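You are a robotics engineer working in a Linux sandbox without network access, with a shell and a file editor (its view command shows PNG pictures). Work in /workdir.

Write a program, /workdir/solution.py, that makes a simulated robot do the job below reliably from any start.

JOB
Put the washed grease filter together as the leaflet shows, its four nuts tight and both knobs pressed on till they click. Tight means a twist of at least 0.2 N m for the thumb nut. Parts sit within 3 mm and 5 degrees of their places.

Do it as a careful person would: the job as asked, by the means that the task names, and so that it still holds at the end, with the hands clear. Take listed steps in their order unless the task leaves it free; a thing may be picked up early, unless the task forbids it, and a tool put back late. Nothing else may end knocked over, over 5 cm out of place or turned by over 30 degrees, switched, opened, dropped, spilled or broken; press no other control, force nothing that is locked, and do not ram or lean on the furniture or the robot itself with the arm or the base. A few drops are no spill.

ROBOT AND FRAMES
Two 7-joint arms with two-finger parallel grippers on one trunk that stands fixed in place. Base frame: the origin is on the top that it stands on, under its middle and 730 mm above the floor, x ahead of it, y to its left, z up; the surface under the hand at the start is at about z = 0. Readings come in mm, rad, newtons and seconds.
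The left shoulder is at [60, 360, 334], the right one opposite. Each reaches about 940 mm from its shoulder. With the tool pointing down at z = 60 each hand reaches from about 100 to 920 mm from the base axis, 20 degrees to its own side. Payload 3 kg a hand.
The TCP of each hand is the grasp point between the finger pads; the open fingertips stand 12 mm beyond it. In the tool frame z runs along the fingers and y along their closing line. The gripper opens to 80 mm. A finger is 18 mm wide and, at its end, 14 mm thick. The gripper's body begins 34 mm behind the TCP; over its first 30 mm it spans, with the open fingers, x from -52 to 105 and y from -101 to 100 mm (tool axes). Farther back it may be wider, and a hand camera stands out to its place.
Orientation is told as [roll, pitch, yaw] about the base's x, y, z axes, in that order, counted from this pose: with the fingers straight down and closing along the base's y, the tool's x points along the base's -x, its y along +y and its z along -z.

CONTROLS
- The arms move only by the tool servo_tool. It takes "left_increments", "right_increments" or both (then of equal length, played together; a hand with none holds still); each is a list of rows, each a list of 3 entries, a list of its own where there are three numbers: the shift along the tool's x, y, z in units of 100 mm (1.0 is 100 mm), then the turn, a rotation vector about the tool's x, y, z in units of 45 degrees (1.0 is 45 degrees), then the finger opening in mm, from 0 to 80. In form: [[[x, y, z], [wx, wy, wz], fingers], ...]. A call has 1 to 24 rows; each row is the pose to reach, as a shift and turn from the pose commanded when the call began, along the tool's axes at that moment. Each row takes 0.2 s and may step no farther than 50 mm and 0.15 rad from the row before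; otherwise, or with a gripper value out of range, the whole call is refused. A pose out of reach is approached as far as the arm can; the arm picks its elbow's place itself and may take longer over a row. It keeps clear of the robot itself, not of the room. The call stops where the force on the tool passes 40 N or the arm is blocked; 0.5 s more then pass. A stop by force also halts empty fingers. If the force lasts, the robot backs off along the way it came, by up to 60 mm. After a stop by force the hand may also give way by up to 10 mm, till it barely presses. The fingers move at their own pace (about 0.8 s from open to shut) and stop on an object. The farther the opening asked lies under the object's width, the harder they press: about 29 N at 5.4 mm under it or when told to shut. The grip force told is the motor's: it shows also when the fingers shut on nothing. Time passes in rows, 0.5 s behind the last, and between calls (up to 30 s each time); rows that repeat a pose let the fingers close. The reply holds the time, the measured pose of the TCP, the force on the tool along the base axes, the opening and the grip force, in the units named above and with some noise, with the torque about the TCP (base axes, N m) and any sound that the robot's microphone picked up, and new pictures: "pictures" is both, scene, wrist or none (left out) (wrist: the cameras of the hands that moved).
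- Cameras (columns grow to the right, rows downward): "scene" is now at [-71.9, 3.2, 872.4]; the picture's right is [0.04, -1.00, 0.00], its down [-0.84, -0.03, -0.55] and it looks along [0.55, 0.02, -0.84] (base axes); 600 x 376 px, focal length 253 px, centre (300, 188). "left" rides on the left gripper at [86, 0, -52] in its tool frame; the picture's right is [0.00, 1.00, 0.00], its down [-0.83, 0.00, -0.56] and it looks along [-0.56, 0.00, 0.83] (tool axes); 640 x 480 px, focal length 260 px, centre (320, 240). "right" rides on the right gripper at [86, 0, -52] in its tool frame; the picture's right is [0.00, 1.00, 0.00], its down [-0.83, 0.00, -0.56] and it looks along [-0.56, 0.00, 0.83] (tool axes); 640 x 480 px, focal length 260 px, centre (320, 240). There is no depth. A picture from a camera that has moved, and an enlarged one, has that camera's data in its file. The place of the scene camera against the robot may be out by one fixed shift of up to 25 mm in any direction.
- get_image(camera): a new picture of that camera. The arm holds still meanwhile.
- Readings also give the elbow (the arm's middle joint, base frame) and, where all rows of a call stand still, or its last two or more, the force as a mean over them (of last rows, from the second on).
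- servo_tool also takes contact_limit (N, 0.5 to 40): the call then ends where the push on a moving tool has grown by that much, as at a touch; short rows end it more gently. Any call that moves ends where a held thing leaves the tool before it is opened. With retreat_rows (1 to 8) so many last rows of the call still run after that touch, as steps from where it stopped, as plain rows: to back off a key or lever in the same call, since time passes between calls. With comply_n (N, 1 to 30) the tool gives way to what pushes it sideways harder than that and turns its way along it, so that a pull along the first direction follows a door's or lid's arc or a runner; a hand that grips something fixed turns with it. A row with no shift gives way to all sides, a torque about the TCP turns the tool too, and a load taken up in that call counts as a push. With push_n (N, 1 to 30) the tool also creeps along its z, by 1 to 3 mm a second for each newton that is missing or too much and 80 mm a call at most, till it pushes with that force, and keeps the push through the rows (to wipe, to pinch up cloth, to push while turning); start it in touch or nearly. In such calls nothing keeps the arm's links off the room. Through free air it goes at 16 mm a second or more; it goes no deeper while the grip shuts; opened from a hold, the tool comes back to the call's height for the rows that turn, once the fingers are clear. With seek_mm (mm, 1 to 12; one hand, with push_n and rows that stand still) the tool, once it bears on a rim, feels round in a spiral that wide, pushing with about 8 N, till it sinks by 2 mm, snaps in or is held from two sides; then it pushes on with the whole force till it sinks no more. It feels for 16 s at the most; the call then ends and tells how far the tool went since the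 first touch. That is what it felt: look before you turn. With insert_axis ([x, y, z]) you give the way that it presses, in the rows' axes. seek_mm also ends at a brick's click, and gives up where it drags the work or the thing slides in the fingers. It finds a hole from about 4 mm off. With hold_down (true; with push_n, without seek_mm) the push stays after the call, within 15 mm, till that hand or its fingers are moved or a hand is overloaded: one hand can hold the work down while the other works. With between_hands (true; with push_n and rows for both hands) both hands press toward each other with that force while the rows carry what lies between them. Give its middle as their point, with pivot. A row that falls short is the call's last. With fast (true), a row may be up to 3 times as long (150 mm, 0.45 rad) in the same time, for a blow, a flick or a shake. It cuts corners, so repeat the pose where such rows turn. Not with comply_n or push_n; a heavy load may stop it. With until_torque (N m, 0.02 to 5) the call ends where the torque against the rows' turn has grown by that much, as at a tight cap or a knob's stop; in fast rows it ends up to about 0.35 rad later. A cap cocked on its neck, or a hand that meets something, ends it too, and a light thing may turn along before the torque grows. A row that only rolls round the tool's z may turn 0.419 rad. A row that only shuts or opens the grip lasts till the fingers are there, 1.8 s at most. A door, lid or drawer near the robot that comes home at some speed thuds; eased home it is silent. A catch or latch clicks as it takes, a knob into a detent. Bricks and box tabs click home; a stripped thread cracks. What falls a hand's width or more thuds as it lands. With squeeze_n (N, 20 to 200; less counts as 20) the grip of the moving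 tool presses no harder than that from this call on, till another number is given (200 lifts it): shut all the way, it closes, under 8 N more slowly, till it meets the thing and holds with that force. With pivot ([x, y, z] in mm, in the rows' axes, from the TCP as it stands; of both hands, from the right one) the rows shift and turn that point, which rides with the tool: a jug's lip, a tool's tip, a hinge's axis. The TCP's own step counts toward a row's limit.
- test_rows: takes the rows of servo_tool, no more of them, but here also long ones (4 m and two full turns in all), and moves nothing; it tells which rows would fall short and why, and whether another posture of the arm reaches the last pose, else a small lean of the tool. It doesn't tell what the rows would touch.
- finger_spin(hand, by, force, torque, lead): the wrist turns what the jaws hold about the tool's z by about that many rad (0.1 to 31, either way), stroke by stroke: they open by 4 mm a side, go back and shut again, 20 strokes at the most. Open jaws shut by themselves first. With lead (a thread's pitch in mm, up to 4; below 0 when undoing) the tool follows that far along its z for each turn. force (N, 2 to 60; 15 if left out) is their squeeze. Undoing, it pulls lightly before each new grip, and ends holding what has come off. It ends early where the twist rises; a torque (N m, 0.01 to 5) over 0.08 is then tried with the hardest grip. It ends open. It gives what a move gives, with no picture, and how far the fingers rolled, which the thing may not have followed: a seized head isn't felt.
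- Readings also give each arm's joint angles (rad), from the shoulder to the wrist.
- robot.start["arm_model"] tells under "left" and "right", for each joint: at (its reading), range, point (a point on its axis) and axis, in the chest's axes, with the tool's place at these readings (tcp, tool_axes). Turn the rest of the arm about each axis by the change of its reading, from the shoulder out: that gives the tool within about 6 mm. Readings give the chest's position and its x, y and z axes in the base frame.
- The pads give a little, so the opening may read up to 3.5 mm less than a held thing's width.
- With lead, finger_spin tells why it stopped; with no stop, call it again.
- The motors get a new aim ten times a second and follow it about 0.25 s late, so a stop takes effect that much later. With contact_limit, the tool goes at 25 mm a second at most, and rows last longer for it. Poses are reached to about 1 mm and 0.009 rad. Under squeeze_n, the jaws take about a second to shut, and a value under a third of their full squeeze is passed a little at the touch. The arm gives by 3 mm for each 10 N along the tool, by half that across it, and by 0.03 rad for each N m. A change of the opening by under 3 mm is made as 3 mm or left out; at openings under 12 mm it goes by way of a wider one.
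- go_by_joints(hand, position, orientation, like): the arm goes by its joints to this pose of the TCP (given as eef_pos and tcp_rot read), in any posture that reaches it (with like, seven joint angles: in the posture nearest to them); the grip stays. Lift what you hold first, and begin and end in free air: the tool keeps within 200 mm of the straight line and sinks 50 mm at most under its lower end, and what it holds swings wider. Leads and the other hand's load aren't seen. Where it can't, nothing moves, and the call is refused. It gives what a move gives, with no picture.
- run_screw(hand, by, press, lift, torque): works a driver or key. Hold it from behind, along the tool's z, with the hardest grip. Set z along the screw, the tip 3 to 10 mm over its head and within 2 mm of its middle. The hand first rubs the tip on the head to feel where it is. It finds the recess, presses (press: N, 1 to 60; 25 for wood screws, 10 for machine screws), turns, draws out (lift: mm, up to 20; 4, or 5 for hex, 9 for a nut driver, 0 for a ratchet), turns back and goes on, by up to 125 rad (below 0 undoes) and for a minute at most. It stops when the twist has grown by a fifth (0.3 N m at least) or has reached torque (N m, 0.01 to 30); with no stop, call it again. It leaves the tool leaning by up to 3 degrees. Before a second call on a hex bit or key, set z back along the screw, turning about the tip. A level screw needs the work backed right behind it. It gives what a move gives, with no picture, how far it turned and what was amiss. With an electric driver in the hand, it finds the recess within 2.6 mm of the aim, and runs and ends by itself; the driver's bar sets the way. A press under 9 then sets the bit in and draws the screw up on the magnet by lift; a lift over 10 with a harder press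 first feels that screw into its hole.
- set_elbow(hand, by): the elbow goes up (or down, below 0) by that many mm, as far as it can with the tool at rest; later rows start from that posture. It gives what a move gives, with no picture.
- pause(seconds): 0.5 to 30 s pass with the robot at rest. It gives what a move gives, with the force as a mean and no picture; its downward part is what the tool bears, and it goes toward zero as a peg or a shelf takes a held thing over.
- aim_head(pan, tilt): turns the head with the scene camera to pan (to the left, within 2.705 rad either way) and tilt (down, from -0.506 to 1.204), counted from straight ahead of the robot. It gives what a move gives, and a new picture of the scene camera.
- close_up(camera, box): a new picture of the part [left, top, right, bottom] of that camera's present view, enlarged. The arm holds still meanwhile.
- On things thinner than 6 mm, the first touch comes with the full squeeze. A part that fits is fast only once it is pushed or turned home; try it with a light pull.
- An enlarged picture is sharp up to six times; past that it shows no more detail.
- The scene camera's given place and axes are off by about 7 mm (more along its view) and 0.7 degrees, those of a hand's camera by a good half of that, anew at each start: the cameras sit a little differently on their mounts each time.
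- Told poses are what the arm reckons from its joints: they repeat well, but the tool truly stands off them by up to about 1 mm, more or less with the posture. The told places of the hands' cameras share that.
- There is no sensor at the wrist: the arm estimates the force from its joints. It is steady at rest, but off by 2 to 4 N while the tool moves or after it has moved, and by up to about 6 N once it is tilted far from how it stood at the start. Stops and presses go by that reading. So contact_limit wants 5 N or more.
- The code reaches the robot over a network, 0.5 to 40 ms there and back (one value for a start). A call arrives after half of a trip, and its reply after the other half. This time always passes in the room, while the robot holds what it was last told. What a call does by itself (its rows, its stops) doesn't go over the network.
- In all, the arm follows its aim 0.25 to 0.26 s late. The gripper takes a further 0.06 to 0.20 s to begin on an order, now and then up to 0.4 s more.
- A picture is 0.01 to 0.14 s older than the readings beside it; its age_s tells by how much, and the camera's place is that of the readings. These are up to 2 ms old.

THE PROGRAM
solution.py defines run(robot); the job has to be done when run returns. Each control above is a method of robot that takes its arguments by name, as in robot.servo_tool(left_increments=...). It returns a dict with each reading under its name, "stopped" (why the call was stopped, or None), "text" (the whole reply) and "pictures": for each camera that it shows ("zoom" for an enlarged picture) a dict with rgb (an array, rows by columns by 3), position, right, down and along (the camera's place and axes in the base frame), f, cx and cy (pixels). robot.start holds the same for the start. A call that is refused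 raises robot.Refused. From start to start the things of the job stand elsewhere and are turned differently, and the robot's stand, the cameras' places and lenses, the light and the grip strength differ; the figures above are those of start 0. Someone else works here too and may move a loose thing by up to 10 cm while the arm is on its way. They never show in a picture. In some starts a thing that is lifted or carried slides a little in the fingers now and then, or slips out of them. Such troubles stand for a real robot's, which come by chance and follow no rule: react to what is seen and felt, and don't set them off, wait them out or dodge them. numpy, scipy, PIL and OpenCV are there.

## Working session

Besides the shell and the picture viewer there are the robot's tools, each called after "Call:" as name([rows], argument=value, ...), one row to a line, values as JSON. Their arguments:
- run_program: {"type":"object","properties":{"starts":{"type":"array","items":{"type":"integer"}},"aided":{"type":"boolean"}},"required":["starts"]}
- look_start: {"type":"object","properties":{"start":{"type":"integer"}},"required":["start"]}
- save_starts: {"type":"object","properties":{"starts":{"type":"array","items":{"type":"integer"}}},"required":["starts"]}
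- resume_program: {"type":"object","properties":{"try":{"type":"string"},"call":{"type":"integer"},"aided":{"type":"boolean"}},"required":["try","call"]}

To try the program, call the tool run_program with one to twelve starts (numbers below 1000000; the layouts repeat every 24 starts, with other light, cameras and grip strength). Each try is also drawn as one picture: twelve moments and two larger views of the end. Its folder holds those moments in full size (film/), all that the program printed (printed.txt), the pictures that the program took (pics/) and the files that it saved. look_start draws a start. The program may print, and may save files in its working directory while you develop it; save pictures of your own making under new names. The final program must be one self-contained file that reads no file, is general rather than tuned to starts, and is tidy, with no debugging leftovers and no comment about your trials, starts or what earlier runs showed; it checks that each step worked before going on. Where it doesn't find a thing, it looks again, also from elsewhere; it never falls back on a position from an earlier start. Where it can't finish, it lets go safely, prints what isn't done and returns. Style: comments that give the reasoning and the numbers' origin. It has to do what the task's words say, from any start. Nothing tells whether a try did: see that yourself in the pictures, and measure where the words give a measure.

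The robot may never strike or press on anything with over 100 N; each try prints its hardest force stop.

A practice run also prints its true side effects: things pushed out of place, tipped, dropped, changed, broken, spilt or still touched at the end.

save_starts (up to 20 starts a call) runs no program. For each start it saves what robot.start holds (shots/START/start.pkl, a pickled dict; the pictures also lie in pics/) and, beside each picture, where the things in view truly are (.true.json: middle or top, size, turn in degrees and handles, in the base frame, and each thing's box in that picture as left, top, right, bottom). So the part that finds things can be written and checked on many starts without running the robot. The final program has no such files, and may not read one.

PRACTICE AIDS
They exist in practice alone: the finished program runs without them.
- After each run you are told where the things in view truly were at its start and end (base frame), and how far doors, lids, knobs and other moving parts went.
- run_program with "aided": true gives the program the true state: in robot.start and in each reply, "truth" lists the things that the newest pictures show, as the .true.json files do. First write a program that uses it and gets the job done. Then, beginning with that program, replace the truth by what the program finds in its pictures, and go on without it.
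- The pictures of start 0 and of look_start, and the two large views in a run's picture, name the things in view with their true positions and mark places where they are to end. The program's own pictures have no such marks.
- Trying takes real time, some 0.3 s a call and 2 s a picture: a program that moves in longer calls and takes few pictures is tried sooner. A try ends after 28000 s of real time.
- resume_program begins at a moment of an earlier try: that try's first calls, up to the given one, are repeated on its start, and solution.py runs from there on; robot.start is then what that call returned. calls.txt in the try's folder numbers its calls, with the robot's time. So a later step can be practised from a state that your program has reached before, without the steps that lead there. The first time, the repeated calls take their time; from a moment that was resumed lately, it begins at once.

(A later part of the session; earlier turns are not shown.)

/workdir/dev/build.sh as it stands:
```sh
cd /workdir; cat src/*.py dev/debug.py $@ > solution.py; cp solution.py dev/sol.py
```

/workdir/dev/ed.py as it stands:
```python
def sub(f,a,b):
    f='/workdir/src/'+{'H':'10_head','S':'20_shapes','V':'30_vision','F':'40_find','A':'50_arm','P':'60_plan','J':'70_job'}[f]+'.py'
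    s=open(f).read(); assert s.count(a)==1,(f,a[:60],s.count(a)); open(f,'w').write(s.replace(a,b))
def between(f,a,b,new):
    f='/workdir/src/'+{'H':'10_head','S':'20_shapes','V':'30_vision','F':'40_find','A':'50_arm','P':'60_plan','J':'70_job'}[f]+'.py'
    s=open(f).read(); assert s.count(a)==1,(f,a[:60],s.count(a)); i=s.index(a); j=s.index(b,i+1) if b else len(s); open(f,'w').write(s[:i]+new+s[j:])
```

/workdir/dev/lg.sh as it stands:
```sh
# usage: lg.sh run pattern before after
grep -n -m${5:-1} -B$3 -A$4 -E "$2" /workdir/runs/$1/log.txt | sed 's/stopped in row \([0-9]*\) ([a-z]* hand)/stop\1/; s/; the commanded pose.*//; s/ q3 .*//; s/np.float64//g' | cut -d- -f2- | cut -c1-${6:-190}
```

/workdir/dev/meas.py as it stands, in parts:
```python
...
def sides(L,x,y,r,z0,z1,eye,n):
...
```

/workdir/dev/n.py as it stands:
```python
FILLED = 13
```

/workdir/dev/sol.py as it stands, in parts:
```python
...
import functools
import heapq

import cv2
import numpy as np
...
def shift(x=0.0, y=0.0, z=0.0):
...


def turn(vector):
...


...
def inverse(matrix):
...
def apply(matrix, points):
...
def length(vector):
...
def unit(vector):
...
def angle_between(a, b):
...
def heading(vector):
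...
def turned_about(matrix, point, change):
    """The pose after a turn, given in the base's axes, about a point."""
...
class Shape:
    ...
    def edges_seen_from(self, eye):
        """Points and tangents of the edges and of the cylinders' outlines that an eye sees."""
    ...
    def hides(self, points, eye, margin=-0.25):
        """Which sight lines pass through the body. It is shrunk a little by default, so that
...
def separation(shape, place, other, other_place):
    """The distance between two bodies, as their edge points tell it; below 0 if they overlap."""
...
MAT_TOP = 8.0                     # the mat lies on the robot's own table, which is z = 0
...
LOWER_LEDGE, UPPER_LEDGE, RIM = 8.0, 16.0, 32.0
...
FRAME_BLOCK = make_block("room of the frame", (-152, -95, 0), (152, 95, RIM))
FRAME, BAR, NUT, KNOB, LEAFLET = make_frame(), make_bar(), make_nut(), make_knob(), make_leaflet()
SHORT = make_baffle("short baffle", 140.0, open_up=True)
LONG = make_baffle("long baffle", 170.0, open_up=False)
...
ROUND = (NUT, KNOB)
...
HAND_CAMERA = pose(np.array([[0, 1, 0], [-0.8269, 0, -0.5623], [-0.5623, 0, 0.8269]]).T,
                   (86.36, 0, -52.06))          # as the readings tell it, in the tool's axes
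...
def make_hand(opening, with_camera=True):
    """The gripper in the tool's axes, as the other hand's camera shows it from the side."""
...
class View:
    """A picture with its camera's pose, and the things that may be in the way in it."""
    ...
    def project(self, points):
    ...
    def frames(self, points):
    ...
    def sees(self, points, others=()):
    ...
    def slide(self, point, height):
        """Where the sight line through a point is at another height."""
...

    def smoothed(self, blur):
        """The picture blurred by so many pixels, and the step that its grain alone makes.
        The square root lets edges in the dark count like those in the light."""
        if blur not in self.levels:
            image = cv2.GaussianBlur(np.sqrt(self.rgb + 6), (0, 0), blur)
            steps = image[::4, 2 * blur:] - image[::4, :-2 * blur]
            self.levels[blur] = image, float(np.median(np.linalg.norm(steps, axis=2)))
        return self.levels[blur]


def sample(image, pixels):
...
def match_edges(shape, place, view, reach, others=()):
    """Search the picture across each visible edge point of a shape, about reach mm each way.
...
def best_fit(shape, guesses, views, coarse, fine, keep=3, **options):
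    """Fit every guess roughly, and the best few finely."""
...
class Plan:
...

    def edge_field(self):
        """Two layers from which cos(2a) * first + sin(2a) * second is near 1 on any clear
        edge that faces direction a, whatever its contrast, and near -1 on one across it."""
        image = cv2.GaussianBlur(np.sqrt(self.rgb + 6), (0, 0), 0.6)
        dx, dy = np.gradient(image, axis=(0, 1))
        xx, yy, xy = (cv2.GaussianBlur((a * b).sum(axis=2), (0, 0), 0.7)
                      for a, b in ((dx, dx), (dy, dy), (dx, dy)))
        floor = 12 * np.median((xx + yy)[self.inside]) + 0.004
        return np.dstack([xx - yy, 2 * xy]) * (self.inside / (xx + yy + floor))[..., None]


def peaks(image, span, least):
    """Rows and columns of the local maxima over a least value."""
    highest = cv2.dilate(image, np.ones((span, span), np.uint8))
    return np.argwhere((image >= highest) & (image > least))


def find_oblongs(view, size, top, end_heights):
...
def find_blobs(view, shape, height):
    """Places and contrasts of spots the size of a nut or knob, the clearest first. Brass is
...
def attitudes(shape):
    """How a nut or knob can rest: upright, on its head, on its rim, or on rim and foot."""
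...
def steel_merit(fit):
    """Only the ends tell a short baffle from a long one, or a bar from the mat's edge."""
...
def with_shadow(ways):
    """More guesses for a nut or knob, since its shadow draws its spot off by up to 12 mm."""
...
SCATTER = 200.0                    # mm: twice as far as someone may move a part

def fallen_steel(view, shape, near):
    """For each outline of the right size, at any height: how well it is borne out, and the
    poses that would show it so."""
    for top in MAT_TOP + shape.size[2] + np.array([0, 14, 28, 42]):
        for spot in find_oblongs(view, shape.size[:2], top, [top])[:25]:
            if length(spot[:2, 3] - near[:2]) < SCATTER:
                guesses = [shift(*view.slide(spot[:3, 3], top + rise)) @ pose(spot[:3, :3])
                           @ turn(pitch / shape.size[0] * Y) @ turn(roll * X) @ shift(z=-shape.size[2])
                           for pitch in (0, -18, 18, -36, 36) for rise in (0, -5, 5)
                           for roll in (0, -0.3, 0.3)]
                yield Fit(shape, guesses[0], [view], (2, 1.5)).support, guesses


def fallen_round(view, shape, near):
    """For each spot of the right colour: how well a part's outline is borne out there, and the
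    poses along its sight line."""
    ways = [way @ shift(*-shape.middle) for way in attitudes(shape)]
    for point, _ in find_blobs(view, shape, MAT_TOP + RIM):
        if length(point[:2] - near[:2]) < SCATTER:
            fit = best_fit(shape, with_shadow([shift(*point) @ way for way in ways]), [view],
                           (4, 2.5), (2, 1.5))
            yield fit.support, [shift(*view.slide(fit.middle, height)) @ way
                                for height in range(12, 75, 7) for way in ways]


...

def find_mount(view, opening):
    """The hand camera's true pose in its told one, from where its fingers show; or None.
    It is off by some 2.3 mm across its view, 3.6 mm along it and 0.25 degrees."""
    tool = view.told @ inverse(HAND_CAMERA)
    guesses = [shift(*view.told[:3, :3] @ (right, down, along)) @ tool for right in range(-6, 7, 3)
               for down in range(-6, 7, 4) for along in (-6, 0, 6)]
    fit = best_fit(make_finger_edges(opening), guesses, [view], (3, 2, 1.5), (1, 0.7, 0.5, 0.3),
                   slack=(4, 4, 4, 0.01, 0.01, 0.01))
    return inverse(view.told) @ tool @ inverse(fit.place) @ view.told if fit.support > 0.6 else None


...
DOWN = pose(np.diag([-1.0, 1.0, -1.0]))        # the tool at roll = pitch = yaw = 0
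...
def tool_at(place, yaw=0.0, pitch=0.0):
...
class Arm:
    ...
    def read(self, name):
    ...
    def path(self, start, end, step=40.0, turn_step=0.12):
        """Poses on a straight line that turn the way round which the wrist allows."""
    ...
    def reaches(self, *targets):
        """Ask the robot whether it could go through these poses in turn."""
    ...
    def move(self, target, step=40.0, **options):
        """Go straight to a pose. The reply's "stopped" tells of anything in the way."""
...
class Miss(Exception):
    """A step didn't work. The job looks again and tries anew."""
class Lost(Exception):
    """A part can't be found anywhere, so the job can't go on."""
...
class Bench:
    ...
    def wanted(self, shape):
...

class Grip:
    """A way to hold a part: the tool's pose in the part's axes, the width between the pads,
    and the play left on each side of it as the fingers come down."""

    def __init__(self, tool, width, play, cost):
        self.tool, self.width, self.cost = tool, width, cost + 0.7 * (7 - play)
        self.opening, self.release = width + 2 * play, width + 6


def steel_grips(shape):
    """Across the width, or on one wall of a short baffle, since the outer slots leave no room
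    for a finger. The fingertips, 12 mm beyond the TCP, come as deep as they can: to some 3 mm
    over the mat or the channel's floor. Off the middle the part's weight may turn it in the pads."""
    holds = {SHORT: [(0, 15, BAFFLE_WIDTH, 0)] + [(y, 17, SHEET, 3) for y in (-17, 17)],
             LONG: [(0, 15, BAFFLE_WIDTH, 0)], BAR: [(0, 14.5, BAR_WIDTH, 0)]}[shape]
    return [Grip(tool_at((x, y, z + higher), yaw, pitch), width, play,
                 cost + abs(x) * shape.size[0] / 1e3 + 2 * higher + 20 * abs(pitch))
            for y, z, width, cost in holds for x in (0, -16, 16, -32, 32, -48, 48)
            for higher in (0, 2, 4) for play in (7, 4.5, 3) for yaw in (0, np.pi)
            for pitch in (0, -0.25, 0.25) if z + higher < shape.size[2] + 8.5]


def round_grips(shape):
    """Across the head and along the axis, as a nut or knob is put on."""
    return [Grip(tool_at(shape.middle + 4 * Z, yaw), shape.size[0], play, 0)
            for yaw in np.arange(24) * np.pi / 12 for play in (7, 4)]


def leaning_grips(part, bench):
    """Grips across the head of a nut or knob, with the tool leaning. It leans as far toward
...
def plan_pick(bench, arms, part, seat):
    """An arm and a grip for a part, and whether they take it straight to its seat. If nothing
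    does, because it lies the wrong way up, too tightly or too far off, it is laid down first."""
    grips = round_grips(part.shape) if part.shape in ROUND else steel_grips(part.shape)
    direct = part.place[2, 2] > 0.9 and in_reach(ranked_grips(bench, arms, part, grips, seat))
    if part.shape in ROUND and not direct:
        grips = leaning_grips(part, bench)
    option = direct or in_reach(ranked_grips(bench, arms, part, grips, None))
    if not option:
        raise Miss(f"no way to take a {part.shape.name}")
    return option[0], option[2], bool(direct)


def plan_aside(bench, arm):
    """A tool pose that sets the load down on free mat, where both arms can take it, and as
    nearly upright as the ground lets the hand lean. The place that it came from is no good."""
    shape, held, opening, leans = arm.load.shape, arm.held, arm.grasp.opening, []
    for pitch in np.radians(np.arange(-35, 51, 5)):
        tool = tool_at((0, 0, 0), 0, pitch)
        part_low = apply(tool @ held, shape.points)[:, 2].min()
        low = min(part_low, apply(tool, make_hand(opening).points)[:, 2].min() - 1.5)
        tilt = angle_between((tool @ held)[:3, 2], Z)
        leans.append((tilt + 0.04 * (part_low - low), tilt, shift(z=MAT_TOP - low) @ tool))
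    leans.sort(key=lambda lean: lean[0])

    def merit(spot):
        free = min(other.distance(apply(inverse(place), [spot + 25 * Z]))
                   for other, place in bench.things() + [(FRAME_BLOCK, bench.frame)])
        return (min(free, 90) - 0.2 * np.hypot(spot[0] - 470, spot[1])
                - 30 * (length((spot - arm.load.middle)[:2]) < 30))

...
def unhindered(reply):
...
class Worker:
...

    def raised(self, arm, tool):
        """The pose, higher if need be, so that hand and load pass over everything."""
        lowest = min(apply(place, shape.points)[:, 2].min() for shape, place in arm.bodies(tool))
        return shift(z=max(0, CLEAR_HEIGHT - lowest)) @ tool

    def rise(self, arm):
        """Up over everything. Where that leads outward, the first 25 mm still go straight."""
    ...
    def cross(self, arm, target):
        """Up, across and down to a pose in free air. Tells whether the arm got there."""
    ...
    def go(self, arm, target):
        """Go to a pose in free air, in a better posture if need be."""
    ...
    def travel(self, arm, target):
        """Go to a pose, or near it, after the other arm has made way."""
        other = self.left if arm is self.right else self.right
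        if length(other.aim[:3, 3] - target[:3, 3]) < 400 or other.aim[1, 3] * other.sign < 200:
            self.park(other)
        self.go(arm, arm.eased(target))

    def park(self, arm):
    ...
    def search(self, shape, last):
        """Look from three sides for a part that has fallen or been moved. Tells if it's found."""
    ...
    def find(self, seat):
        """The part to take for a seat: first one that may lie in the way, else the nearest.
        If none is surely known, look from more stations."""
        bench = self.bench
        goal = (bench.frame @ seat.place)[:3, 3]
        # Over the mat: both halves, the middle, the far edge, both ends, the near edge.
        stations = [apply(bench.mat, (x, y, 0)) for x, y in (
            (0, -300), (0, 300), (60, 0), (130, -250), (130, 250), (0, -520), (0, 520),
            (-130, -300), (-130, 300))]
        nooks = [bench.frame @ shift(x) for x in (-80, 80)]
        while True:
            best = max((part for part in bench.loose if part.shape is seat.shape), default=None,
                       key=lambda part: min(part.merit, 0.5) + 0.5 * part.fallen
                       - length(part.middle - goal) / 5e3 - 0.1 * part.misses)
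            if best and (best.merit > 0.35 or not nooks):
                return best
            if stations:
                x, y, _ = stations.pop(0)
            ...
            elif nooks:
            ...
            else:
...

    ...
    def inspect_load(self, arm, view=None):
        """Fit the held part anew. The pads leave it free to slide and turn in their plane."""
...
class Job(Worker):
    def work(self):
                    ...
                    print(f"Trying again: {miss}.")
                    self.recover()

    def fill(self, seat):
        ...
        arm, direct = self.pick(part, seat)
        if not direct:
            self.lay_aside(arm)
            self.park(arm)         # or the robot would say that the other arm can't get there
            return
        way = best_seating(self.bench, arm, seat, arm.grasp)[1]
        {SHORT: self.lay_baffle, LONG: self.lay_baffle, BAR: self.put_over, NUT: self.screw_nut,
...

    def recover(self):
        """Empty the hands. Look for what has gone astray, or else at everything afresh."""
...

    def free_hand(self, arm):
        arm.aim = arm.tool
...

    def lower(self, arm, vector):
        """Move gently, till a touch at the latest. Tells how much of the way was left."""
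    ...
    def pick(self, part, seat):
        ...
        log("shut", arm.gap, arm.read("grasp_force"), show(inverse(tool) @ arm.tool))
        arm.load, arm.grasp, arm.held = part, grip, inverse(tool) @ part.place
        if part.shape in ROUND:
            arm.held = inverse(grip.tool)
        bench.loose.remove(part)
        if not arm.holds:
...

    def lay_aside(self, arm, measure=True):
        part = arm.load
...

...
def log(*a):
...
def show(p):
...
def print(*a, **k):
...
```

View /workdir/v/a.png

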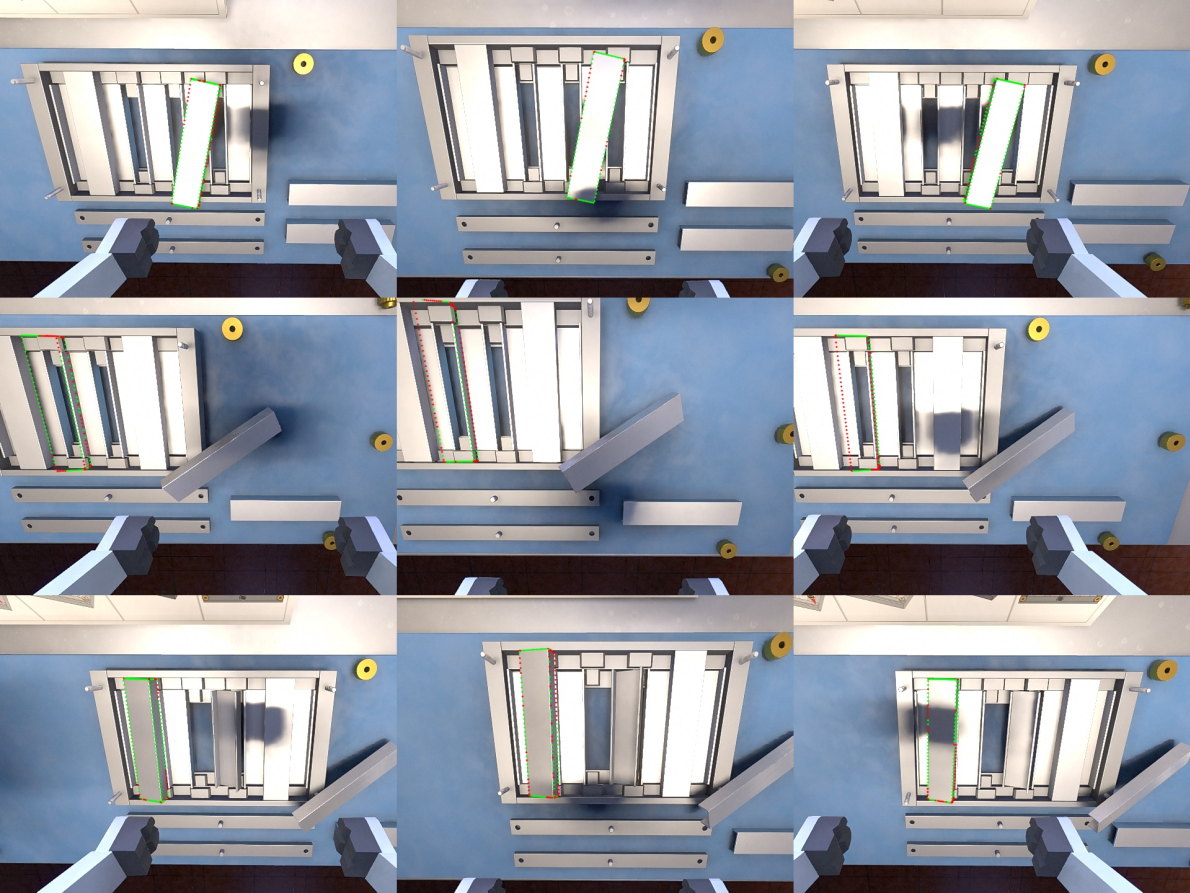

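```bash
cd /workdir; cat > /tmp/e.py <<'E'
from ed import *
between('F','    def edge_field(self):','def peaks(','''    def edge_field(self):
        return edge_field(self.rgb, self.inside)


def edge_field(rgb, inside):
    """Two layers from which cos(2a) * first + sin(2a) * second is near 1 on any clear edge
    that faces direction a, whatever its contrast, and near -1 on one across it. The direction
    counts from the picture's first axis, and only the part of it that is inside counts."""
    image = cv2.GaussianBlur(np.sqrt(rgb + 6), (0, 0), 0.6)
    dx, dy = np.gradient(image, axis=(0, 1))
    xx, yy, xy = (cv2.GaussianBlur((a * b).sum(axis=2), (0, 0), 0.7)
                  for a, b in ((dx, dx), (dy, dy), (dx, dy)))
    floor = 12 * np.median((xx + yy)[inside]) + 0.004
    return np.dstack([xx - yy, 2 * xy]) * (inside / (xx + yy + floor))[..., None]


''')
sub('V','''    def smoothed(self, blur):''','''    def ground(self, pixel, heights):
        """Where a pixel's sight line is at some heights."""
        point = apply(self.camera, (*(pixel - self.centre), self.focal))
        return self.slide(point, np.reshape(heights, (-1, 1)))

    def smoothed(self, blur):''')
between('F','def fallen_steel(view, shape, near):','def fallen_round(','''def strange_strokes(view, things):
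    """The ends, in pixels, of straight edges that no known thing accounts for."""
    image, grain = view.smoothed(1)
    level = 30 + 150 * grain
    edges = cv2.Canny(np.uint8(np.clip(15 * image, 0, 255)), level / 2, level, L2gradient=True)
    for shape, place in things:
        points, tangents = shape.edges_seen_from(apply(inverse(place), view.eye))
        strokes = apply(place, points[:, None] + tangents[:, None] * [[-4], [4]])
        strokes = view.project(strokes[view.sees(strokes.mean(axis=1))])[0]
        cv2.polylines(edges, strokes.round().astype(np.int32), False, 0, 4)
    strokes = cv2.HoughLinesP(cv2.dilate(edges, np.ones((2, 2))), 1, np.pi / 720, 50,
                              minLineLength=60, maxLineGap=8)
    return [] if strokes is None else strokes.reshape(-1, 2, 2) - 0.5


def strange_lines(views, things):
    """The ends of such edges in space, at the heights where the other views show them best.
    Long and clear ones come first."""
    fields = {view: edge_field(view.rgb, np.ones(view.rgb.shape[:2], bool)) for view in views}
    heights, parts, lines = np.arange(4, 90, 2.0), np.linspace(0, 1, 20)[:, None], []
    for view in views:
        for stroke in strange_strokes(view, things):
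            starts, ends = (view.ground(pixel, heights) for pixel in stroke)
            tracks = (starts[:, None, None] * (1 - parts) + ends[:, None] * parts).reshape(-1, 20, 3)
            clear = 1.0
            for other in views:
                pixels = other.project(tracks)[0]
                across, down = (pixels[:, -1] - pixels[:, 0]).T
                facing = 2 * np.arctan2(-down, across)
                field = (sample(fields[other], pixels) * other.frames(tracks)[..., None]).mean(axis=1)
                clear *= np.maximum(field[:, 0] * np.cos(facing) + field[:, 1] * np.sin(facing), 0)
            start, end = tracks[clear.argmax(), [0, -1]]
            lines.append((clear.max() ** (1 / len(views)) * length(end - start), start, end))
    return [line[1:] for line in sorted(lines, key=lambda line: -line[0])]


def fallen_steel(views, shape, near, things):
    """For each strange edge of about the right length: the poses that have it as an upper edge."""
    size, taken = shape.size, []
    for start, end in strange_lines(views, things):
        middle, axis, spare = (start + end) / 2, unit(end - start), size[0] - length(end - start)
        if (length(middle[:2] - near[:2]) > SCATTER or spare < -15 or abs(axis[2]) > 0.6
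                or any(max(length(np.cross(point - at, along)) for point in (start, end)) < 3
                       and length(middle - at) < 15 for at, along in taken)):
            continue
        taken.append((middle, axis))
        line = shift(*middle) @ turn(heading(axis) * Z) @ turn(-np.arcsin(axis[2]) * Y)
        guesses = [line @ turn(roll * X) @ shift(x, y, -z) for roll in np.arange(20) * np.pi / 10
                   for x in ([0] if spare < 8 else [-spare / 2, spare / 2])
                   for y in (-size[1] / 2, size[1] / 2) for z in (0, size[2])]
        yield [guess for guess in guesses
               if size[2] / 2 - 3 < apply(guess, shape.middle)[2] < middle[2]]


''')
between('F','def fallen_round(','def find_mount(','''def fallen_round(views, shape, near, things):
    """For each spot of the right colour and outline: the poses along its sight line."""
    ways, spots = [way @ shift(*-shape.middle) for way in attitudes(shape)], []
    for view in views:
        for point, _ in find_blobs(view, shape, MAT_TOP + RIM):
            if length(point[:2] - near[:2]) < SCATTER:
                spots.append((view, best_fit(shape, with_shadow([shift(*point) @ way for way in ways]),
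                                             [view], (4, 2.5), (2, 1.5))))
    for view, fit in sorted(spots, key=lambda spot: -spot[1].support):
        guesses = [shift(*view.slide(fit.middle, height)) @ way
                   for height in range(12, 75, 7) for way in ways]
        if not any(is_known(shape, guess, things) for guess in guesses):
            yield guesses


def is_known(shape, place, things):
    return any(other is shape and length(apply(at, shape.middle) - apply(place, shape.middle)) < 9
               and (shape in ROUND or abs(at[:3, 0] @ place[:3, 0]) > 0.99) for other, at in things)


def find_fallen(views, shape, last, things):
    """The fit of a part that lies at or round its last pose, on whatever it fell on; or None.
    Its height and tilt are unknown, so it takes views from several sides."""
    finder = fallen_round if shape in ROUND else fallen_steel
    starts = itertools.islice(filter(None, finder(views, shape, last[:3, 3], things)), 12)
    fits = []
    for guesses in [[shift(x, y) @ last for x in (0, -4, 4) for y in (0, -4, 4)], *starts]:
        fit = best_fit(shape, guesses, views, (4, 2.5), (2, 1.5, 1, 0.7), keep=4, others=things)
        if shape not in ROUND:     # the edge that was seen may have been cut off at both ends
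            fit = best_fit(shape, [fit.place @ shift(x) for x in range(-40, 41, 4)], views, (1.5,),
                           (1, 0.7), keep=2, others=things)
        fits.append(fit)
    known = [(view, match_edges(other, place, view, 1.2, [thing for thing in things if thing[0] is FRAME_BLOCK]))
             for view in views for other, place in things if other is not LEAFLET]

    def gain(fit):
        """The frame has many edges that could be a part's. But a part would hide those behind
        it, so what the pictures show of them counts against it."""
        back = inverse(fit.place)
        return fit.score - sum(
            (borne[shape.hides(apply(back, points), apply(back, view.eye), 1.0)] - 0.3).sum()
            for view, (points, _, _, borne) in known)

    def believable(fit):
        return (min(fit.score, gain(fit)) > 40 and not is_known(shape, fit.place, things)
                and (fit.support > 0.35 if shape in ROUND else steel_merit(fit) > 0.45)
                and all(separation(shape, fit.place, other, place) > -4 for other, place in things
                        if other is FRAME))

    log("fallen", [(round(f.support, 2), round(f.score), round(gain(f)), believable(f), "(%.0f %.0f %.0f)" % tuple(f.middle), "roll %.0f" % np.degrees(np.arctan2(f.place[2, 1], f.place[2, 2]))) for f in sorted(fits, key=lambda f: -gain(f))[:4]])
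    return max(filter(believable, fits), key=gain, default=None)


''')
sub('F','''    known = [(view, match_edges(other, place, view, 1.2, [thing for thing in things if thing[0] is FRAME_BLOCK]))
             for view in views for other, place in things if other is not LEAFLET]''','''    known = [(view, match_edges(*thing, view, 1.2, [other for other in things if other is not thing]))
             for view in views for thing in things]''')
sub('H','import heapq\n','import heapq\nimport itertools\n')
E
PYTHONPATH=dev python3 /tmp/e.py && sh dev/build.sh; ls runs/030*/*.pkl | sed 's/runs.030_start//; s/search//; s/.pkl//' | tr '\n' ' '; cat > dev/t8.py <<'E'
from util import *
import sol, sys
SH={s.name:s for s in (FRAME,LEAFLET,SHORT,LONG,BAR,NUT,KNOB)}
def load(f):
    d=pickle.load(open(f,'rb'))
    views=[]
    for p,m in d['views']:
        v=View(p,m); v.screens=[(make_hand(80.,False),v.told@inverse(HAND_CAMERA))]; views.append(v)
    return views,SH[d['shape']],(d['point'] if np.ndim(d['point'])==2 else shift(*d['point']+(0,0,200))),[(SH[n],p) for n,p in d['things']]
if __name__=='__main__':
    sol._LOG=sys.stdout; print=builtins.print
    for a in sys.argv[1:]:
        r,s,k=a.split('/'); f=f'/workdir/runs/0{r}_start{s}/search{k}.pkl'
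        views,shape,point,things=load(f); t=time.time()
        print(a,shape.name,end=' '); fit=find_fallen(views,shape,point,things)
        print('   ->',fit and show(fit.place),round(time.time()-t),flush=True)
        v=views[0]; im=np.clip(v.rgb[:,:,::-1],0,255).astype(np.uint8).copy()
        if shape not in ROUND:
            for p,q in strange_strokes(v,things): cv2.line(im,tuple(map(int,p)),tuple(map(int,q)),(0,255,255),1)
        if fit:
            P,N,off,w=match_edges(shape,fit.place,v,0.7)
            for u,q in zip(v.project(P)[0],w): cv2.circle(im,tuple(map(int,u)),2,(0,255,0) if q>.4 else (0,0,255),-1)
        cv2.imwrite(f'/workdir/v/f{r}_{s}_{k}.jpg',im)
E
cd dev; (python3 t8.py 30/24/047 30/25/012 > /tmp/a.txt 2>&1 & python3 t8.py 30/28/012 30/29/087 > /tmp/b.txt 2>&1; wait); cat /tmp/a.txt /tmp/b.txt | cut -c1-330
```

```text
24/022 24/047 24/051 24/054 24/065 24/068 24/071 25/012 25/017 26/012 26/080 26/119 26/162 26/177 28/012 29/002 29/007 29/072 29/087 29/091 29/096 29/102 29/133 29/138 32/012 32/050 32/065 32/097 32/128 32/164 30/24/047 short baffle   26 fallen [(0.65, 161, 165, True, '(468 40 35)', 'roll 155'), (0.65, 161, 164, True, '(468 40 35)', 'roll 155'), (0.65, 151, 154, True, '(468 40 35)', 'roll 155'), (0.65, 150, 154, True, '(468 40 35)', 'roll 155')]
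   -> (466.8 37.1 42.1|14.8 168.9 36.8) 26
30/25/012 short baffle   48 fallen [(0.66, 177, 194, True, '(415 105 32)', 'roll 180'), (0.66, 177, 194, True, '(415 105 32)', 'roll 180'), (0.66, 177, 194, True, '(415 105 32)', 'roll -180'), (0.66, 177, 194, True, '(415 105 32)', 'roll -180')]
   -> (417.2 104.9 39.3|-178.7 1.9 21.3) 22
30/28/012 short baffle   20 fallen [(0.69, 184, 206, True, '(512 -72 31)', 'roll 158'), (0.69, 184, 206, True, '(512 -73 31)', 'roll 158'), (0.69, 184, 206, True, '(512 -73 31)', 'roll 158'), (0.69, 184, 206, True, '(512 -73 31)', 'roll 158')]
   -> (509.7 -70.0 38.1|156.6 26.8 16.3) 21
30/29/087 long baffle   48 fallen [(0.7, 218, 261, True, '(505 211 44)', 'roll 30'), (0.7, 216, 259, True, '(505 211 44)', 'roll 30'), (0.7, 216, 259, True, '(505 211 44)', 'roll 30'), (0.7, 216, 259, True, '(505 211 44)', 'roll 30')]
   -> (502.6 207.1 37.1|2.4 39.7 114.4) 28
```

```bash
cd /workdir/dev; (timeout 570 python3 t8.py 25/0/022 25/0/057 25/4/066 25/5/042 25/5/104 25/8/022 25/8/110 29/10/062 29/11/091 29/7/016 29/9/086 29/9/116 30/24/022 30/24/051 > /tmp/a.txt 2>&1 & timeout 570 python3 t8.py 30/25/017 30/26/012 30/26/080 30/26/119 30/29/002 30/29/007 30/29/072 30/29/091 30/32/012 30/32/050 30/32/065 30/32/097 30/32/128 30/24/054 > /tmp/b.txt 2>&1; wait); cat /tmp/a.txt /tmp/b.txt | paste - - | sed "s/ *[0-9]* fallen \[/ /; s/'), (.*\]/')/; s/ baffle//; s/'//g" | cut -c1-150
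```

```text
25/0/022 short (0.68, 273, 273, True, (394 -233 16), roll 1)	   -> (393.6 -232.8 7.7|0.8 0.5 88.9) 13
25/0/057 long (0.79, 249, 249, True, (462 296 16), roll -1)	   -> (462.0 296.0 8.0|-0.6 -0.6 89.3) 15
25/4/066 long (0.71, 213, 213, True, (527 109 16), roll -2)	   -> (527.6 109.1 7.6|-1.2 -2.2 87.1) 15
25/5/042 short (0.72, 305, 305, True, (373 -394 16), roll 0)	   -> (372.7 -393.8 7.6|0.3 0.2 42.0) 9
25/5/104 clamp bar (0.74, 371, 371, True, (640 28 12), roll 3)	   -> (640.1 28.2 7.3|3.1 2.4 91.3) 26
25/8/022 short (0.66, 267, 267, True, (453 -377 14), roll 1)	   -> (452.5 -376.7 6.2|-0.1 1.0 86.2) 11
25/8/110 clamp bar (0.58, 228, 406, True, (360 -88 59), roll 0)	   -> (359.5 -88.3 54.0|-4.0 4.2 89.8) 23
29/10/062 long (0.88, 282, 282, True, (377 285 15), roll -1)	   -> (377.6 285.0 7.2|-1.0 -1.1 90.7) 11
29/11/091 long (0.68, 148, 356, np.False_, (448 41 32), roll -0)	   -> None 24
29/7/016 short (0.61, 221, 221, True, (512 -219 16), roll 0)	   -> (512.1 -218.5 7.8|0.7 0.1 87.1) 14
29/9/086 long (0.69, 192, 192, True, (344 480 12), roll -12)	   -> (345.2 479.8 4.0|-8.3 -10.1 92.7) 12
29/9/116 clamp bar (0.71, 344, 344, True, (647 41 12), roll 2)	   -> (646.6 41.0 7.6|1.6 1.2 89.8) 29
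30/24/022 short (0.62, 262, 262, True, (595 -229 15), roll 1)	   -> (595.3 -228.9 6.8|0.9 0.8 91.7) 15
30/24/051 short (0.66, 133, 144, True, (467 40 37), roll 154)	   -> (466.2 36.8 44.1|14.6 169.0 38.6) 22
30/25/017 short (0.66, 269, 371, True, (483 -91 48), roll -0)	   -> (482.8 -90.7 39.6|-0.4 0.4 59.7) 21
30/26/012 short (0.62, 232, 246, True, (451 132 46), roll -10)	   -> (451.5 133.7 38.2|1.7 -14.9 164.5) 25
30/26/080 long (0.71, 191, 320, True, (449 13 44), roll -1)	   -> (449.1 12.8 36.4|3.8 2.0 -179.5) 23
30/26/119 long (0.66, 159, 353, True, (447 37 40), roll -0)	   -> (447.7 37.2 31.9|-0.3 -5.1 -0.6) 20
30/29/002 short (0.66, 272, 272, True, (428 -227 16), roll 0)	   -> (428.1 -226.9 8.0|-0.0 0.2 93.0) 12
30/29/007 short (0.66, 292, 328, True, (462 -110 48), roll 3)	   -> (461.7 -110.0 40.1|3.0 0.2 19.6) 21
30/29/072 long (0.68, 172, 307, True, (454 85 39), roll -1)	   -> (454.5 85.0 31.1|-7.7 -0.4 168.0) 29
30/29/091 long (0.57, 150, 196, np.False_, (576 -5 63), roll -138)	   -> None 25
30/32/012 short (0.63, 269, 284, True, (413 16 32), roll 3)	   -> (411.2 16.0 24.1|-21.9 -4.4 -177.4) 25
30/32/050 short (0.64, 261, 261, True, (539 -397 15), roll -1)	   -> (539.3 -396.7 7.4|-1.3 -0.9 121.5) 11
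30/32/065 long (0.64, 168, 323, True, (446 -163 45), roll -2)	   -> (446.5 -163.2 36.6|-1.9 -2.4 9.5) 31
30/32/097 long (0.8, 238, 238, True, (528 185 16), roll -0)	   -> (527.8 185.1 7.7|-0.1 -0.2 89.0) 16
30/32/128 long (0.68, 186, 377, True, (433 -58 40), roll -0)	   -> (432.3 -57.9 32.2|8.6 -0.2 179.3) 30
30/24/054 short (0.76, 157, 146, np.False_, (632 89 76), roll -135)	   -> (467.2 37.1 41.2|14.2 169.0 36.8) 25
```

```bash
cd /workdir/dev; sh lg.sh 029_start11 "doesn't sit" 3 4 1 260; cat > /tmp/q.py <<'E'
import sys; sys.path.insert(0,'/workdir/dev')
from t8 import *
print=builtins.print
views,shape,point,things=load('../runs/029_start11/search091.pkl')
for yaw in (0,):
  f=best_fit(shape,[shift(448+x,41,24) for x in range(-6,7,2)],views,(2,1.5),(1,.7),others=things)
  along = apply(inverse(f.place), f.points)[:, 0]
  print(f.support,f.score,show(f.place),steel_merit(f),[(len(e),e.sum()) for e in [f.borne[s*along>84.5] for s in (-1,1)]],[round(separation(shape,f.place,o,p),1) for o,p in things])
E
python3 /tmp/q.py
```

```text
k88  689 frame 0.77 93 (-0.0 1.2 -0.1|-0.1 -0.0 -0.4)
k89  689 seated None [-0.4, -0.1, 5.9] (-1.2 -0.3 0.0|0.1 -0.3 -0.1)
 697 confirm long baffle 0.61 (-1.5 -0.2 2.5|-0.3 1.7 -0.6) frame 0.63
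119:k90 k91  697 >> Trying again: the long baffle doesn't sit in its place.
 761 fallen [(0.68, 173, '(447.7 40.5 23.8|0.2 -0.2 -179.1)'), (0.68, 148, '(447.6 40.6 23.5|0.0 0.1 0.8)'), (0.67, 145, '(447.6 40.6 23.4|-0.2 -0.2 -179.1)')]
k92 k93 k94  787 inspect long baffle 0.82 (447.4 40.4 24.4|0.6 -0.8 -179.0) was (447.7 40.5 23.8|0.2 -0.2 -179.1)
k95  795 pick left True (0.0 0.0 15.0|0.0 0.0 180.0) 42.0
 797 inspect long baffle 0.81 (447.4 40.5 24.3|0.7 -0.1 -179.0) was (447.4 40.4 24.4|0.6 -0.8 -179.0)
0.6846938589765212 173.11223653943458 (447.7 40.5 23.8|-0.1 -0.1 0.8) 0.6686021524646394 [(124, np.float64(99.67688552435145)), (54, np.float64(35.90887486879341))] [-0.5, 82.2, 104.3, 47.5, 48.3, 4.3, 3.5, 76.3, 19.4, 20.3, 227.5, 313.1, 271.3, 43.7, 99.6, 368.5, 420.7, 461.6]
```

```bash
cd /workdir; cat > /tmp/e.py <<'E'
from ed import *
sub('F','''for x in range(-40, 41, 4)], views, (1.5,),
                           (1, 0.7), keep=2, others=things)''','''for x in range(-39, 40, 3)], views, (2,),
                           (1.5, 1, 0.7), keep=4, others=things)''')
between('F','    def believable(fit):','    log("fallen"','''    def believable(fit):
        """It has to be new, rest on something, and not be sunk into the frame."""
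        gaps = [separation(shape, fit.place, *thing) for thing in things]
        return (min(fit.score, gain(fit)) > 40 and not is_known(shape, fit.place, things)
                and (fit.support > 0.35 if shape in ROUND else steel_merit(fit) > 0.45)
                and min(*gaps, apply(fit.place, shape.points)[:, 2].min() - MAT_TOP) < 6
                and all(gap > -4 for gap, (other, _) in zip(gaps, things) if other is FRAME))

''')
between('P','class Grip:','def steel_grips','''class Grip:
    """A way to hold a part: the tool's pose in the part's axes, the width between the pads,
    and the play left on each side of it as the fingers come down. held is the part's pose in
    the tool's axes once they are shut."""

    def __init__(self, tool, width, play, cost):
        self.tool, self.held, self.width = tool, inverse(tool), width
        self.opening, self.release = width + 2 * play, width + 6
        self.cost = cost + 0.7 * (7 - play)


''')
sub('P','def round_grips(shape):','''def tumbled_grips(part):
    """Grips on a baffle or bar that lies on its back or side, or leans on something. The hand
    may stand 0.3 rad rolled against it, since the pads then still square it up as they shut.
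    A little off its middle leaves room for the other hand."""
    shape, grips = part.shape, []
    for quarter in range(4):
        face = shift(*shape.middle) @ turn(quarter * np.pi / 2 * X)
        width, depth = np.roll(shape.size[1:], quarter)
        if (part.place @ face)[2, 2] < 0.55:
            continue
        for x, higher, play, yaw, pitch, roll in itertools.product(
                (0, -16, 16, -32, 32, -48, 48), (0, 3), (7, 3.5), (0, np.pi), (0, -0.25, 0.25),
                (0, -0.3, 0.3)):
            square = face @ tool_at((x, 0, 14.5 + higher - depth / 2), yaw, pitch)
            grip = Grip(turned_about(square, shape.middle, turn(roll * X)), width, play,
                        4 + abs(abs(x) - 16) / 8 + 2 * higher + 20 * abs(pitch) + 20 * abs(roll))
            grip.held, grip.opening = inverse(square), grip.opening + depth * abs(roll)
            grips.append(grip)
    return grips


def round_grips(shape):''')
sub('P','''    if part.shape in ROUND and not direct:
        grips = leaning_grips(part, bench)
''','''    if not direct:
        grips = leaning_grips(part, bench) if part.shape in ROUND else grips + tumbled_grips(part)
''')
sub('P','''def plan_aside(bench, arm):''','''def plan_handover(giver, taker):
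    """The giver's pose and the taker's grip that turn a baffle or bar the right way up. The
    hands lean toward each other, with the part lengthwise between them and beyond the frame.
    Their fingers, 21 mm wide, take it 36 mm apart."""
    shape, x = giver.load.shape, inverse(giver.held)[0, 3]
    half_turn = angle_between(giver.held[:3, 2], -Z) / 2
    for more, yaw, takers_yaw in itertools.product((0, -0.4, 0.4), (0, np.pi), (0, np.pi)):
        offer = shift(640, 0, 190) @ turn(-giver.sign * (half_turn + more) * X) @ tool_at((0, 0, 0), yaw)
        grip = Grip(tool_at((x - np.copysign(36, x), 0, 14.5), takers_yaw), shape.size[1], 7, 0)
        tool = offer @ giver.held @ grip.tool
        if tool[1, 2] * giver.sign > 0.3 and giver.reaches(offer) and taker.reaches(tool @ shift(z=-60), tool):
            return offer, grip
    raise Miss(f"no way to turn a {shape.name} over")


def plan_aside(bench, arm):''')
sub('P','''        tilt = angle_between((tool @ held)[:3, 2], Z)
''','''        tilt = angle_between((tool @ held)[:3, 2], Z) if shape in ROUND else abs((tool @ held)[2, 0])
''')
sub('P','''nearly upright as the ground lets the hand lean.''','''nearly upright, or level, as the ground lets the hand lean.''')
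sub('J','''        arm.load, arm.grasp, arm.held = part, grip, inverse(tool) @ part.place
        if part.shape in ROUND:
            arm.held = inverse(grip.tool)
''','''        arm.load, arm.grasp, arm.held = part, grip, grip.held
''')
sub('J','''        if not direct:
            self.lay_aside(arm)
''','''        if not direct:
            if part.shape not in ROUND and arm.held[2, 2] > -0.7:
                arm = self.hand_over(arm)
            self.lay_aside(arm)
''')
sub('J','''    def lay_aside(self, arm, measure=True):''','''    def hand_over(self, giver):
        """Turn a baffle or bar the right way up. Gives the arm that holds it in the end."""
        taker = self.other(giver)
        self.park(taker)
        self.rise(giver)
        self.inspect_load(giver)
        offer, grip = plan_handover(giver, taker)
        self.go(giver, offer)
        self.inspect_load(giver)
        tool = giver.tool @ giver.held @ grip.tool
        taker.opening = grip.opening
        self.go(taker, tool @ shift(z=-60))
        if self.lower(taker, 60 * tool[:3, 2]) < 4:
            taker.grip(0, squeeze_n=200)
        log("handover", show(offer @ DOWN), show(tool @ DOWN), show(inverse(tool) @ taker.tool), taker.gap, taker.read("wrist_force"), giver.read("joint angles"), taker.read("joint angles"))
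        taker.load, taker.grasp, taker.held = giver.load, grip, grip.held
        keeper, leaver = (taker, giver) if taker.holds else (giver, taker)
        leaver.grip(60)
        leaver.load = None
        unhindered(leaver.move(leaver.aim @ shift(z=-80)))
        self.park(leaver)
        return keeper

    def lay_aside(self, arm, measure=True):''')
sub('J','''        other = self.left if arm is self.right else self.right
''','''        other = self.other(arm)
''')
sub('J','''    def raised(self, arm, tool):''','''    def other(self, arm):
        return self.left if arm is self.right else self.right

    def raised(self, arm, tool):''')
between('J','    def recover(self):','    def free_hand','''    def recover(self, seat):
        """Empty the hands. Look for what has gone astray, or else at everything afresh. A part
        that is still unaccounted for may lie in the frame, in the way of the next."""
        bench = self.bench
        try:
            for arm in self.arms:
                self.free_hand(arm)
            missing, self.missing = self.missing, None
            if not (missing and self.search(*missing)):
                self.survey()
                if sum(part.shape is seat.shape for part in bench.loose) < bench.wanted(seat.shape):
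                    self.search(seat.shape, bench.frame @ seat.place)
        except Miss as miss:
            print(f"While starting over: {miss}.")

''')
sub('J','self.recover()','self.recover(seat)')
sub('J','''        nooks = [bench.frame @ shift(x) for x in (-80, 80)]
''','''        nooks = ([bench.mat @ shift(y=y) for y in (-480, 480, -240, 240)]
                 + [bench.frame @ shift(x) for x in (-80, 80)])
''')
E
PYTHONPATH=dev python3 /tmp/e.py; cat > dev/r10.py <<'E'
_run = run
def run(robot):
    global make_seats
    _ms = make_seats
    def make_seats():
        seats = _ms()
        for s in seats[:FILLED]: s.filled = True
        return seats
    plain, first = Job.survey, [1]
    def survey(self):
        plain(self)
        if first:
            first.clear(); self.search(self.bench.seats[FILLED].shape, shift(*POINT))
    Job.survey = survey
    plain_fill = Job.fill
    def fill(self, seat):
        if self.bench.seats[FILLED].filled: raise Lost("enough")
        plain_fill(self, seat)
    Job.fill = fill
    _run(robot)
E
for s in 24 25 28 29; do echo == $s; grep -n -E "servo_tool" runs/030_start$s/calls.txt | wc -l; done; sed -n 1,3p runs/030_start25/calls.txt; grep -n -E "^ *(7[0-9]|8[0-9]|9[0-9])\b" runs/030_start25/calls.txt | cut -c1-110 | head -30
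```

```text
== 24
363
== 25
381
== 28
412
== 29
418
1 1.4 s servo_tool
2 1.4 s close_up
3 1.4 s close_up
70:70 139.8 s close_up
71:71 142.6 s servo_tool
72:72 142.6 s close_up
73:73 142.7 s close_up
74:74 142.7 s close_up
75:75 142.7 s close_up
76:76 172.8 s test_rows
77:77 176.7 s servo_tool
78:78 176.7 s close_up
79:79 178.6 s test_rows
80:80 180.0 s servo_tool
81:81 180.1 s close_up
82:82 180.8 s servo_tool
83:83 181.6 s servo_tool
84:84 184.7 s servo_tool
85:85 185.8 s servo_tool
86:86 189.3 s servo_tool
87:87 190.1 s servo_tool
88:88 191.0 s servo_tool
89:89 193.2 s servo_tool
90:90 194.3 s servo_tool
91:91 196.9 s servo_tool
92:92 197.0 s close_up
93:93 198.3 s servo_tool
94:94 198.3 s close_up
95:95 199.8 s servo_tool
96:96 199.8 s close_up
97:97 229.9 s test_rows
98:98 232.8 s servo_tool
99:99 232.8 s close_up
```

```bash
cd /workdir; for s in 24 25 28 29; do echo == $s; awk '{t=$2; if (t-p>28 && a=="close_up" && b!="close_up") printf "%d ", $1-1; p=t; b=a; a=$4}' runs/030_start$s/calls.txt; echo; done; echo 'FILLED, POINT = 1, (430, 120, 60)' > dev/n.py; sh dev/build.sh dev/r10.py dev/n.py
```

```text
== 24
80 153 193 261 293 361 368 
== 25
60 96 
== 28
59 
== 29
32 56 240 285 294 312 342 881 904 
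```

Call:
resume_program(try="030_start25", call=60)

```text
start 25: the program ran to its end; ended at 262 s after 88 calls; force stops 0; side effects: none; picture: runs/031_start25/film.png
truly, at the start (base frame, mm): filter frame middle [437.0, 18.0, 37.0], turned 90.0 degrees; short baffle middle [622.0, -429.0, 16.0], turned 3.0 degrees; short baffle middle [590.0, -211.0, 16.0], turned 135.0 degrees; short baffle middle [498.0, -240.0, 16.0], turned -180.0 degrees; short baffle middle [432.0, -240.0, 16.0], turned -180.0 degrees; short baffle middle [351.0, -277.0, 16.0], turned 174.0 degrees; long baffle middle [595.0, 291.0, 16.0], turned -180.0 degrees; long baffle middle [525.0, 290.0, 16.0], turned -180.0 degrees; long baffle middle [455.0, 290.0, 16.0], turned -180.0 degrees; long baffle middle [385.0, 289.0, 16.0], turned -180.0 degrees; clamp bar middle [632.0, 19.0, 18.0], turned 90.0 degrees; clamp bar middle [576.0, 18.0, 18.0], turned 90.0 degrees; lifting knob middle [461.0, -349.0, 20.0], turned -44.0 degrees; lifting knob middle [427.0, -419.0, 20.0], turned -34.0 degrees; thumb nut middle [395.0, 466.0, 16.0], turned 117.0 degrees; thumb nut middle [659.0, 286.0, 16.0], turned -155.0 degrees
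truly, at the end (base frame, mm): filter frame middle [437.0, 18.0, 37.0], turned 90.0 degrees; short baffle middle [622.0, -429.0, 16.0], turned 3.0 degrees; short baffle middle [592.0, -244.0, 16.0], turned 150.0 degrees; short baffle middle [436.0, 129.0, 24.0], turned 90.0 degrees; short baffle middle [438.0, -94.0, 24.0], turned -90.0 degrees; short baffle middle [351.0, -277.0, 16.0], turned 174.0 degrees; long baffle middle [595.0, 291.0, 16.0], turned -180.0 degrees; long baffle middle [525.0, 290.0, 16.0], turned -180.0 degrees; long baffle middle [455.0, 290.0, 16.0], turned -180.0 degrees; long baffle middle [385.0, 289.0, 16.0], turned -180.0 degrees; clamp bar middle [632.0, 19.0, 18.0], turned 90.0 degrees; clamp bar middle [576.0, 18.0, 18.0], turned 90.0 degrees; lifting knob middle [461.0, -349.0, 20.0], turned -44.0 degrees; lifting knob middle [427.0, -419.0, 20.0], turned -34.0 degrees; thumb nut middle [395.0, 466.0, 16.0], turned 117.0 degrees; thumb nut middle [659.0, 286.0, 16.0], turned -155.0 degrees
Giving up: enough.
Not done: short baffle, short baffle, short baffle, long baffle, long baffle, long baffle, long baffle, clamp bar, clamp bar, thumb nut, thumb nut, thumb nut, thumb nut, knob, knob.
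```

```bash
cd /workdir; sed 's/stopped in row \([0-9]*\) ([a-z]* hand)/stop\1/; s/; the commanded pose.*//; s/ q3 .*//' runs/031_start25/log.txt | cut -c1-330 | sed -n '3,18p'; ls runs/031_start25/film
```

```text
 168 parts l0.9(454 290) l0.9(383 290) c0.8(575 19) t0.7(327 420) l0.7(594 292) l0.7(523 291) c0.7(632 19) t0.7(393 467) t0.7(658 288) t0.7(646 434) s0.7(497 -238) s0.7(350 -275) s0.6(622 -429) k0.5(460 -348) k0.5(426 -418)
 211 fallen [(0.68, 192, 204, True, '(415 105 32)', 'roll 180'), (0.68, 192, 204, True, '(415 105 32)', 'roll 180'), (0.68, 192, 204, True, '(415 105 32)', 'roll 180'), (0.68, 192, 204, True, '(415 105 32)', 'roll 180')]
k1 k2 k3  225 inspect short baffle 0.77 (417.6 104.8 39.6|-178.3 2.0 21.2) was (416.9 104.8 39.3|-178.6 2.0 22.1)
k4  225 pick left False (-16.0 -0.0 1.5|180.0 0.0 0.0) 50.0
 227 inspect short baffle 0.78 (417.9 104.4 39.6|-178.5 2.1 21.1) was (417.6 104.8 39.6|-178.3 2.0 21.2)
k5  232 shut 35.5 43.0 (-0.3 -0.5 0.1|-0.0 0.0 -0.1)
 239 load 0.74 (-0.4 0.3 -0.2|0.6 -0.0 -0.1) in hand (-16.4 0.4 -1.7| gap 35.5
k6  250 load 0.88 (0.7 -0.0 -0.2|0.1 -0.2 -0.0) in hand (-15.7 0.3 -2.0| gap 35.5
k7  269 handover (640.0 0.0 190.0|-89.7 0.0 0.0) (675.3 -12.8 189.9|89.6 -0.0 0.1) (-0.5 -0.6 -0.5|0.1 -0.3 -0.0) 35.5 [-1.0, 0.8, 2.8] [-0.213, 0.782, 0.588, 1.838, 1.527, 1.108, -0.995] [0.126, 0.752, 0.145, 1.721, 1.693, 1.34, -0.925]
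 278 load 0.68 (0.8 0.4 0.2|-0.6 -0.3 0.1) in hand (20.4 0.6 14.8|- gap 35.5
k8  279 aside (602.8 -225.4 23.4|0.0 0.0 60.0) part (592.2 -242.7 8.6|0.7 0.0 59.9)
 306 untwisted [0.3, 0.0, -0.3, 2.0, 0.0, 1.1, -0.0] (620.1 -360.3 344.1|-0.2 0.0 -0.1)
 310 inspect short baffle 0.84 (498.2 -238.6 7.7|0.0 -1.0 90.1) was (497.6 -238.8 7.8|1.0 1.0 90.2)
k9  313 pick right True (0.0 -17.0 17.0|0.0 0.0 0.0) 16.0
 315 inspect short baffle 0.8 (498.4 -238.7 8.3|-0.3 -0.9 90.1) was (498.2 -238.6 7.7|0.0 -1.0 90.1)
k10  321 shut 2.0 43.2 (0.1 -0.5 -0.3|0.0 -0.0 -0.2)
00_0s.png
01_39s.png
02_50s.png
03_64s.png
04_79s.png
05_93s.png
06_110s.png
07_169s.png
08_192s.png
09_213s.png
10_238s.png
11_262s.png
```

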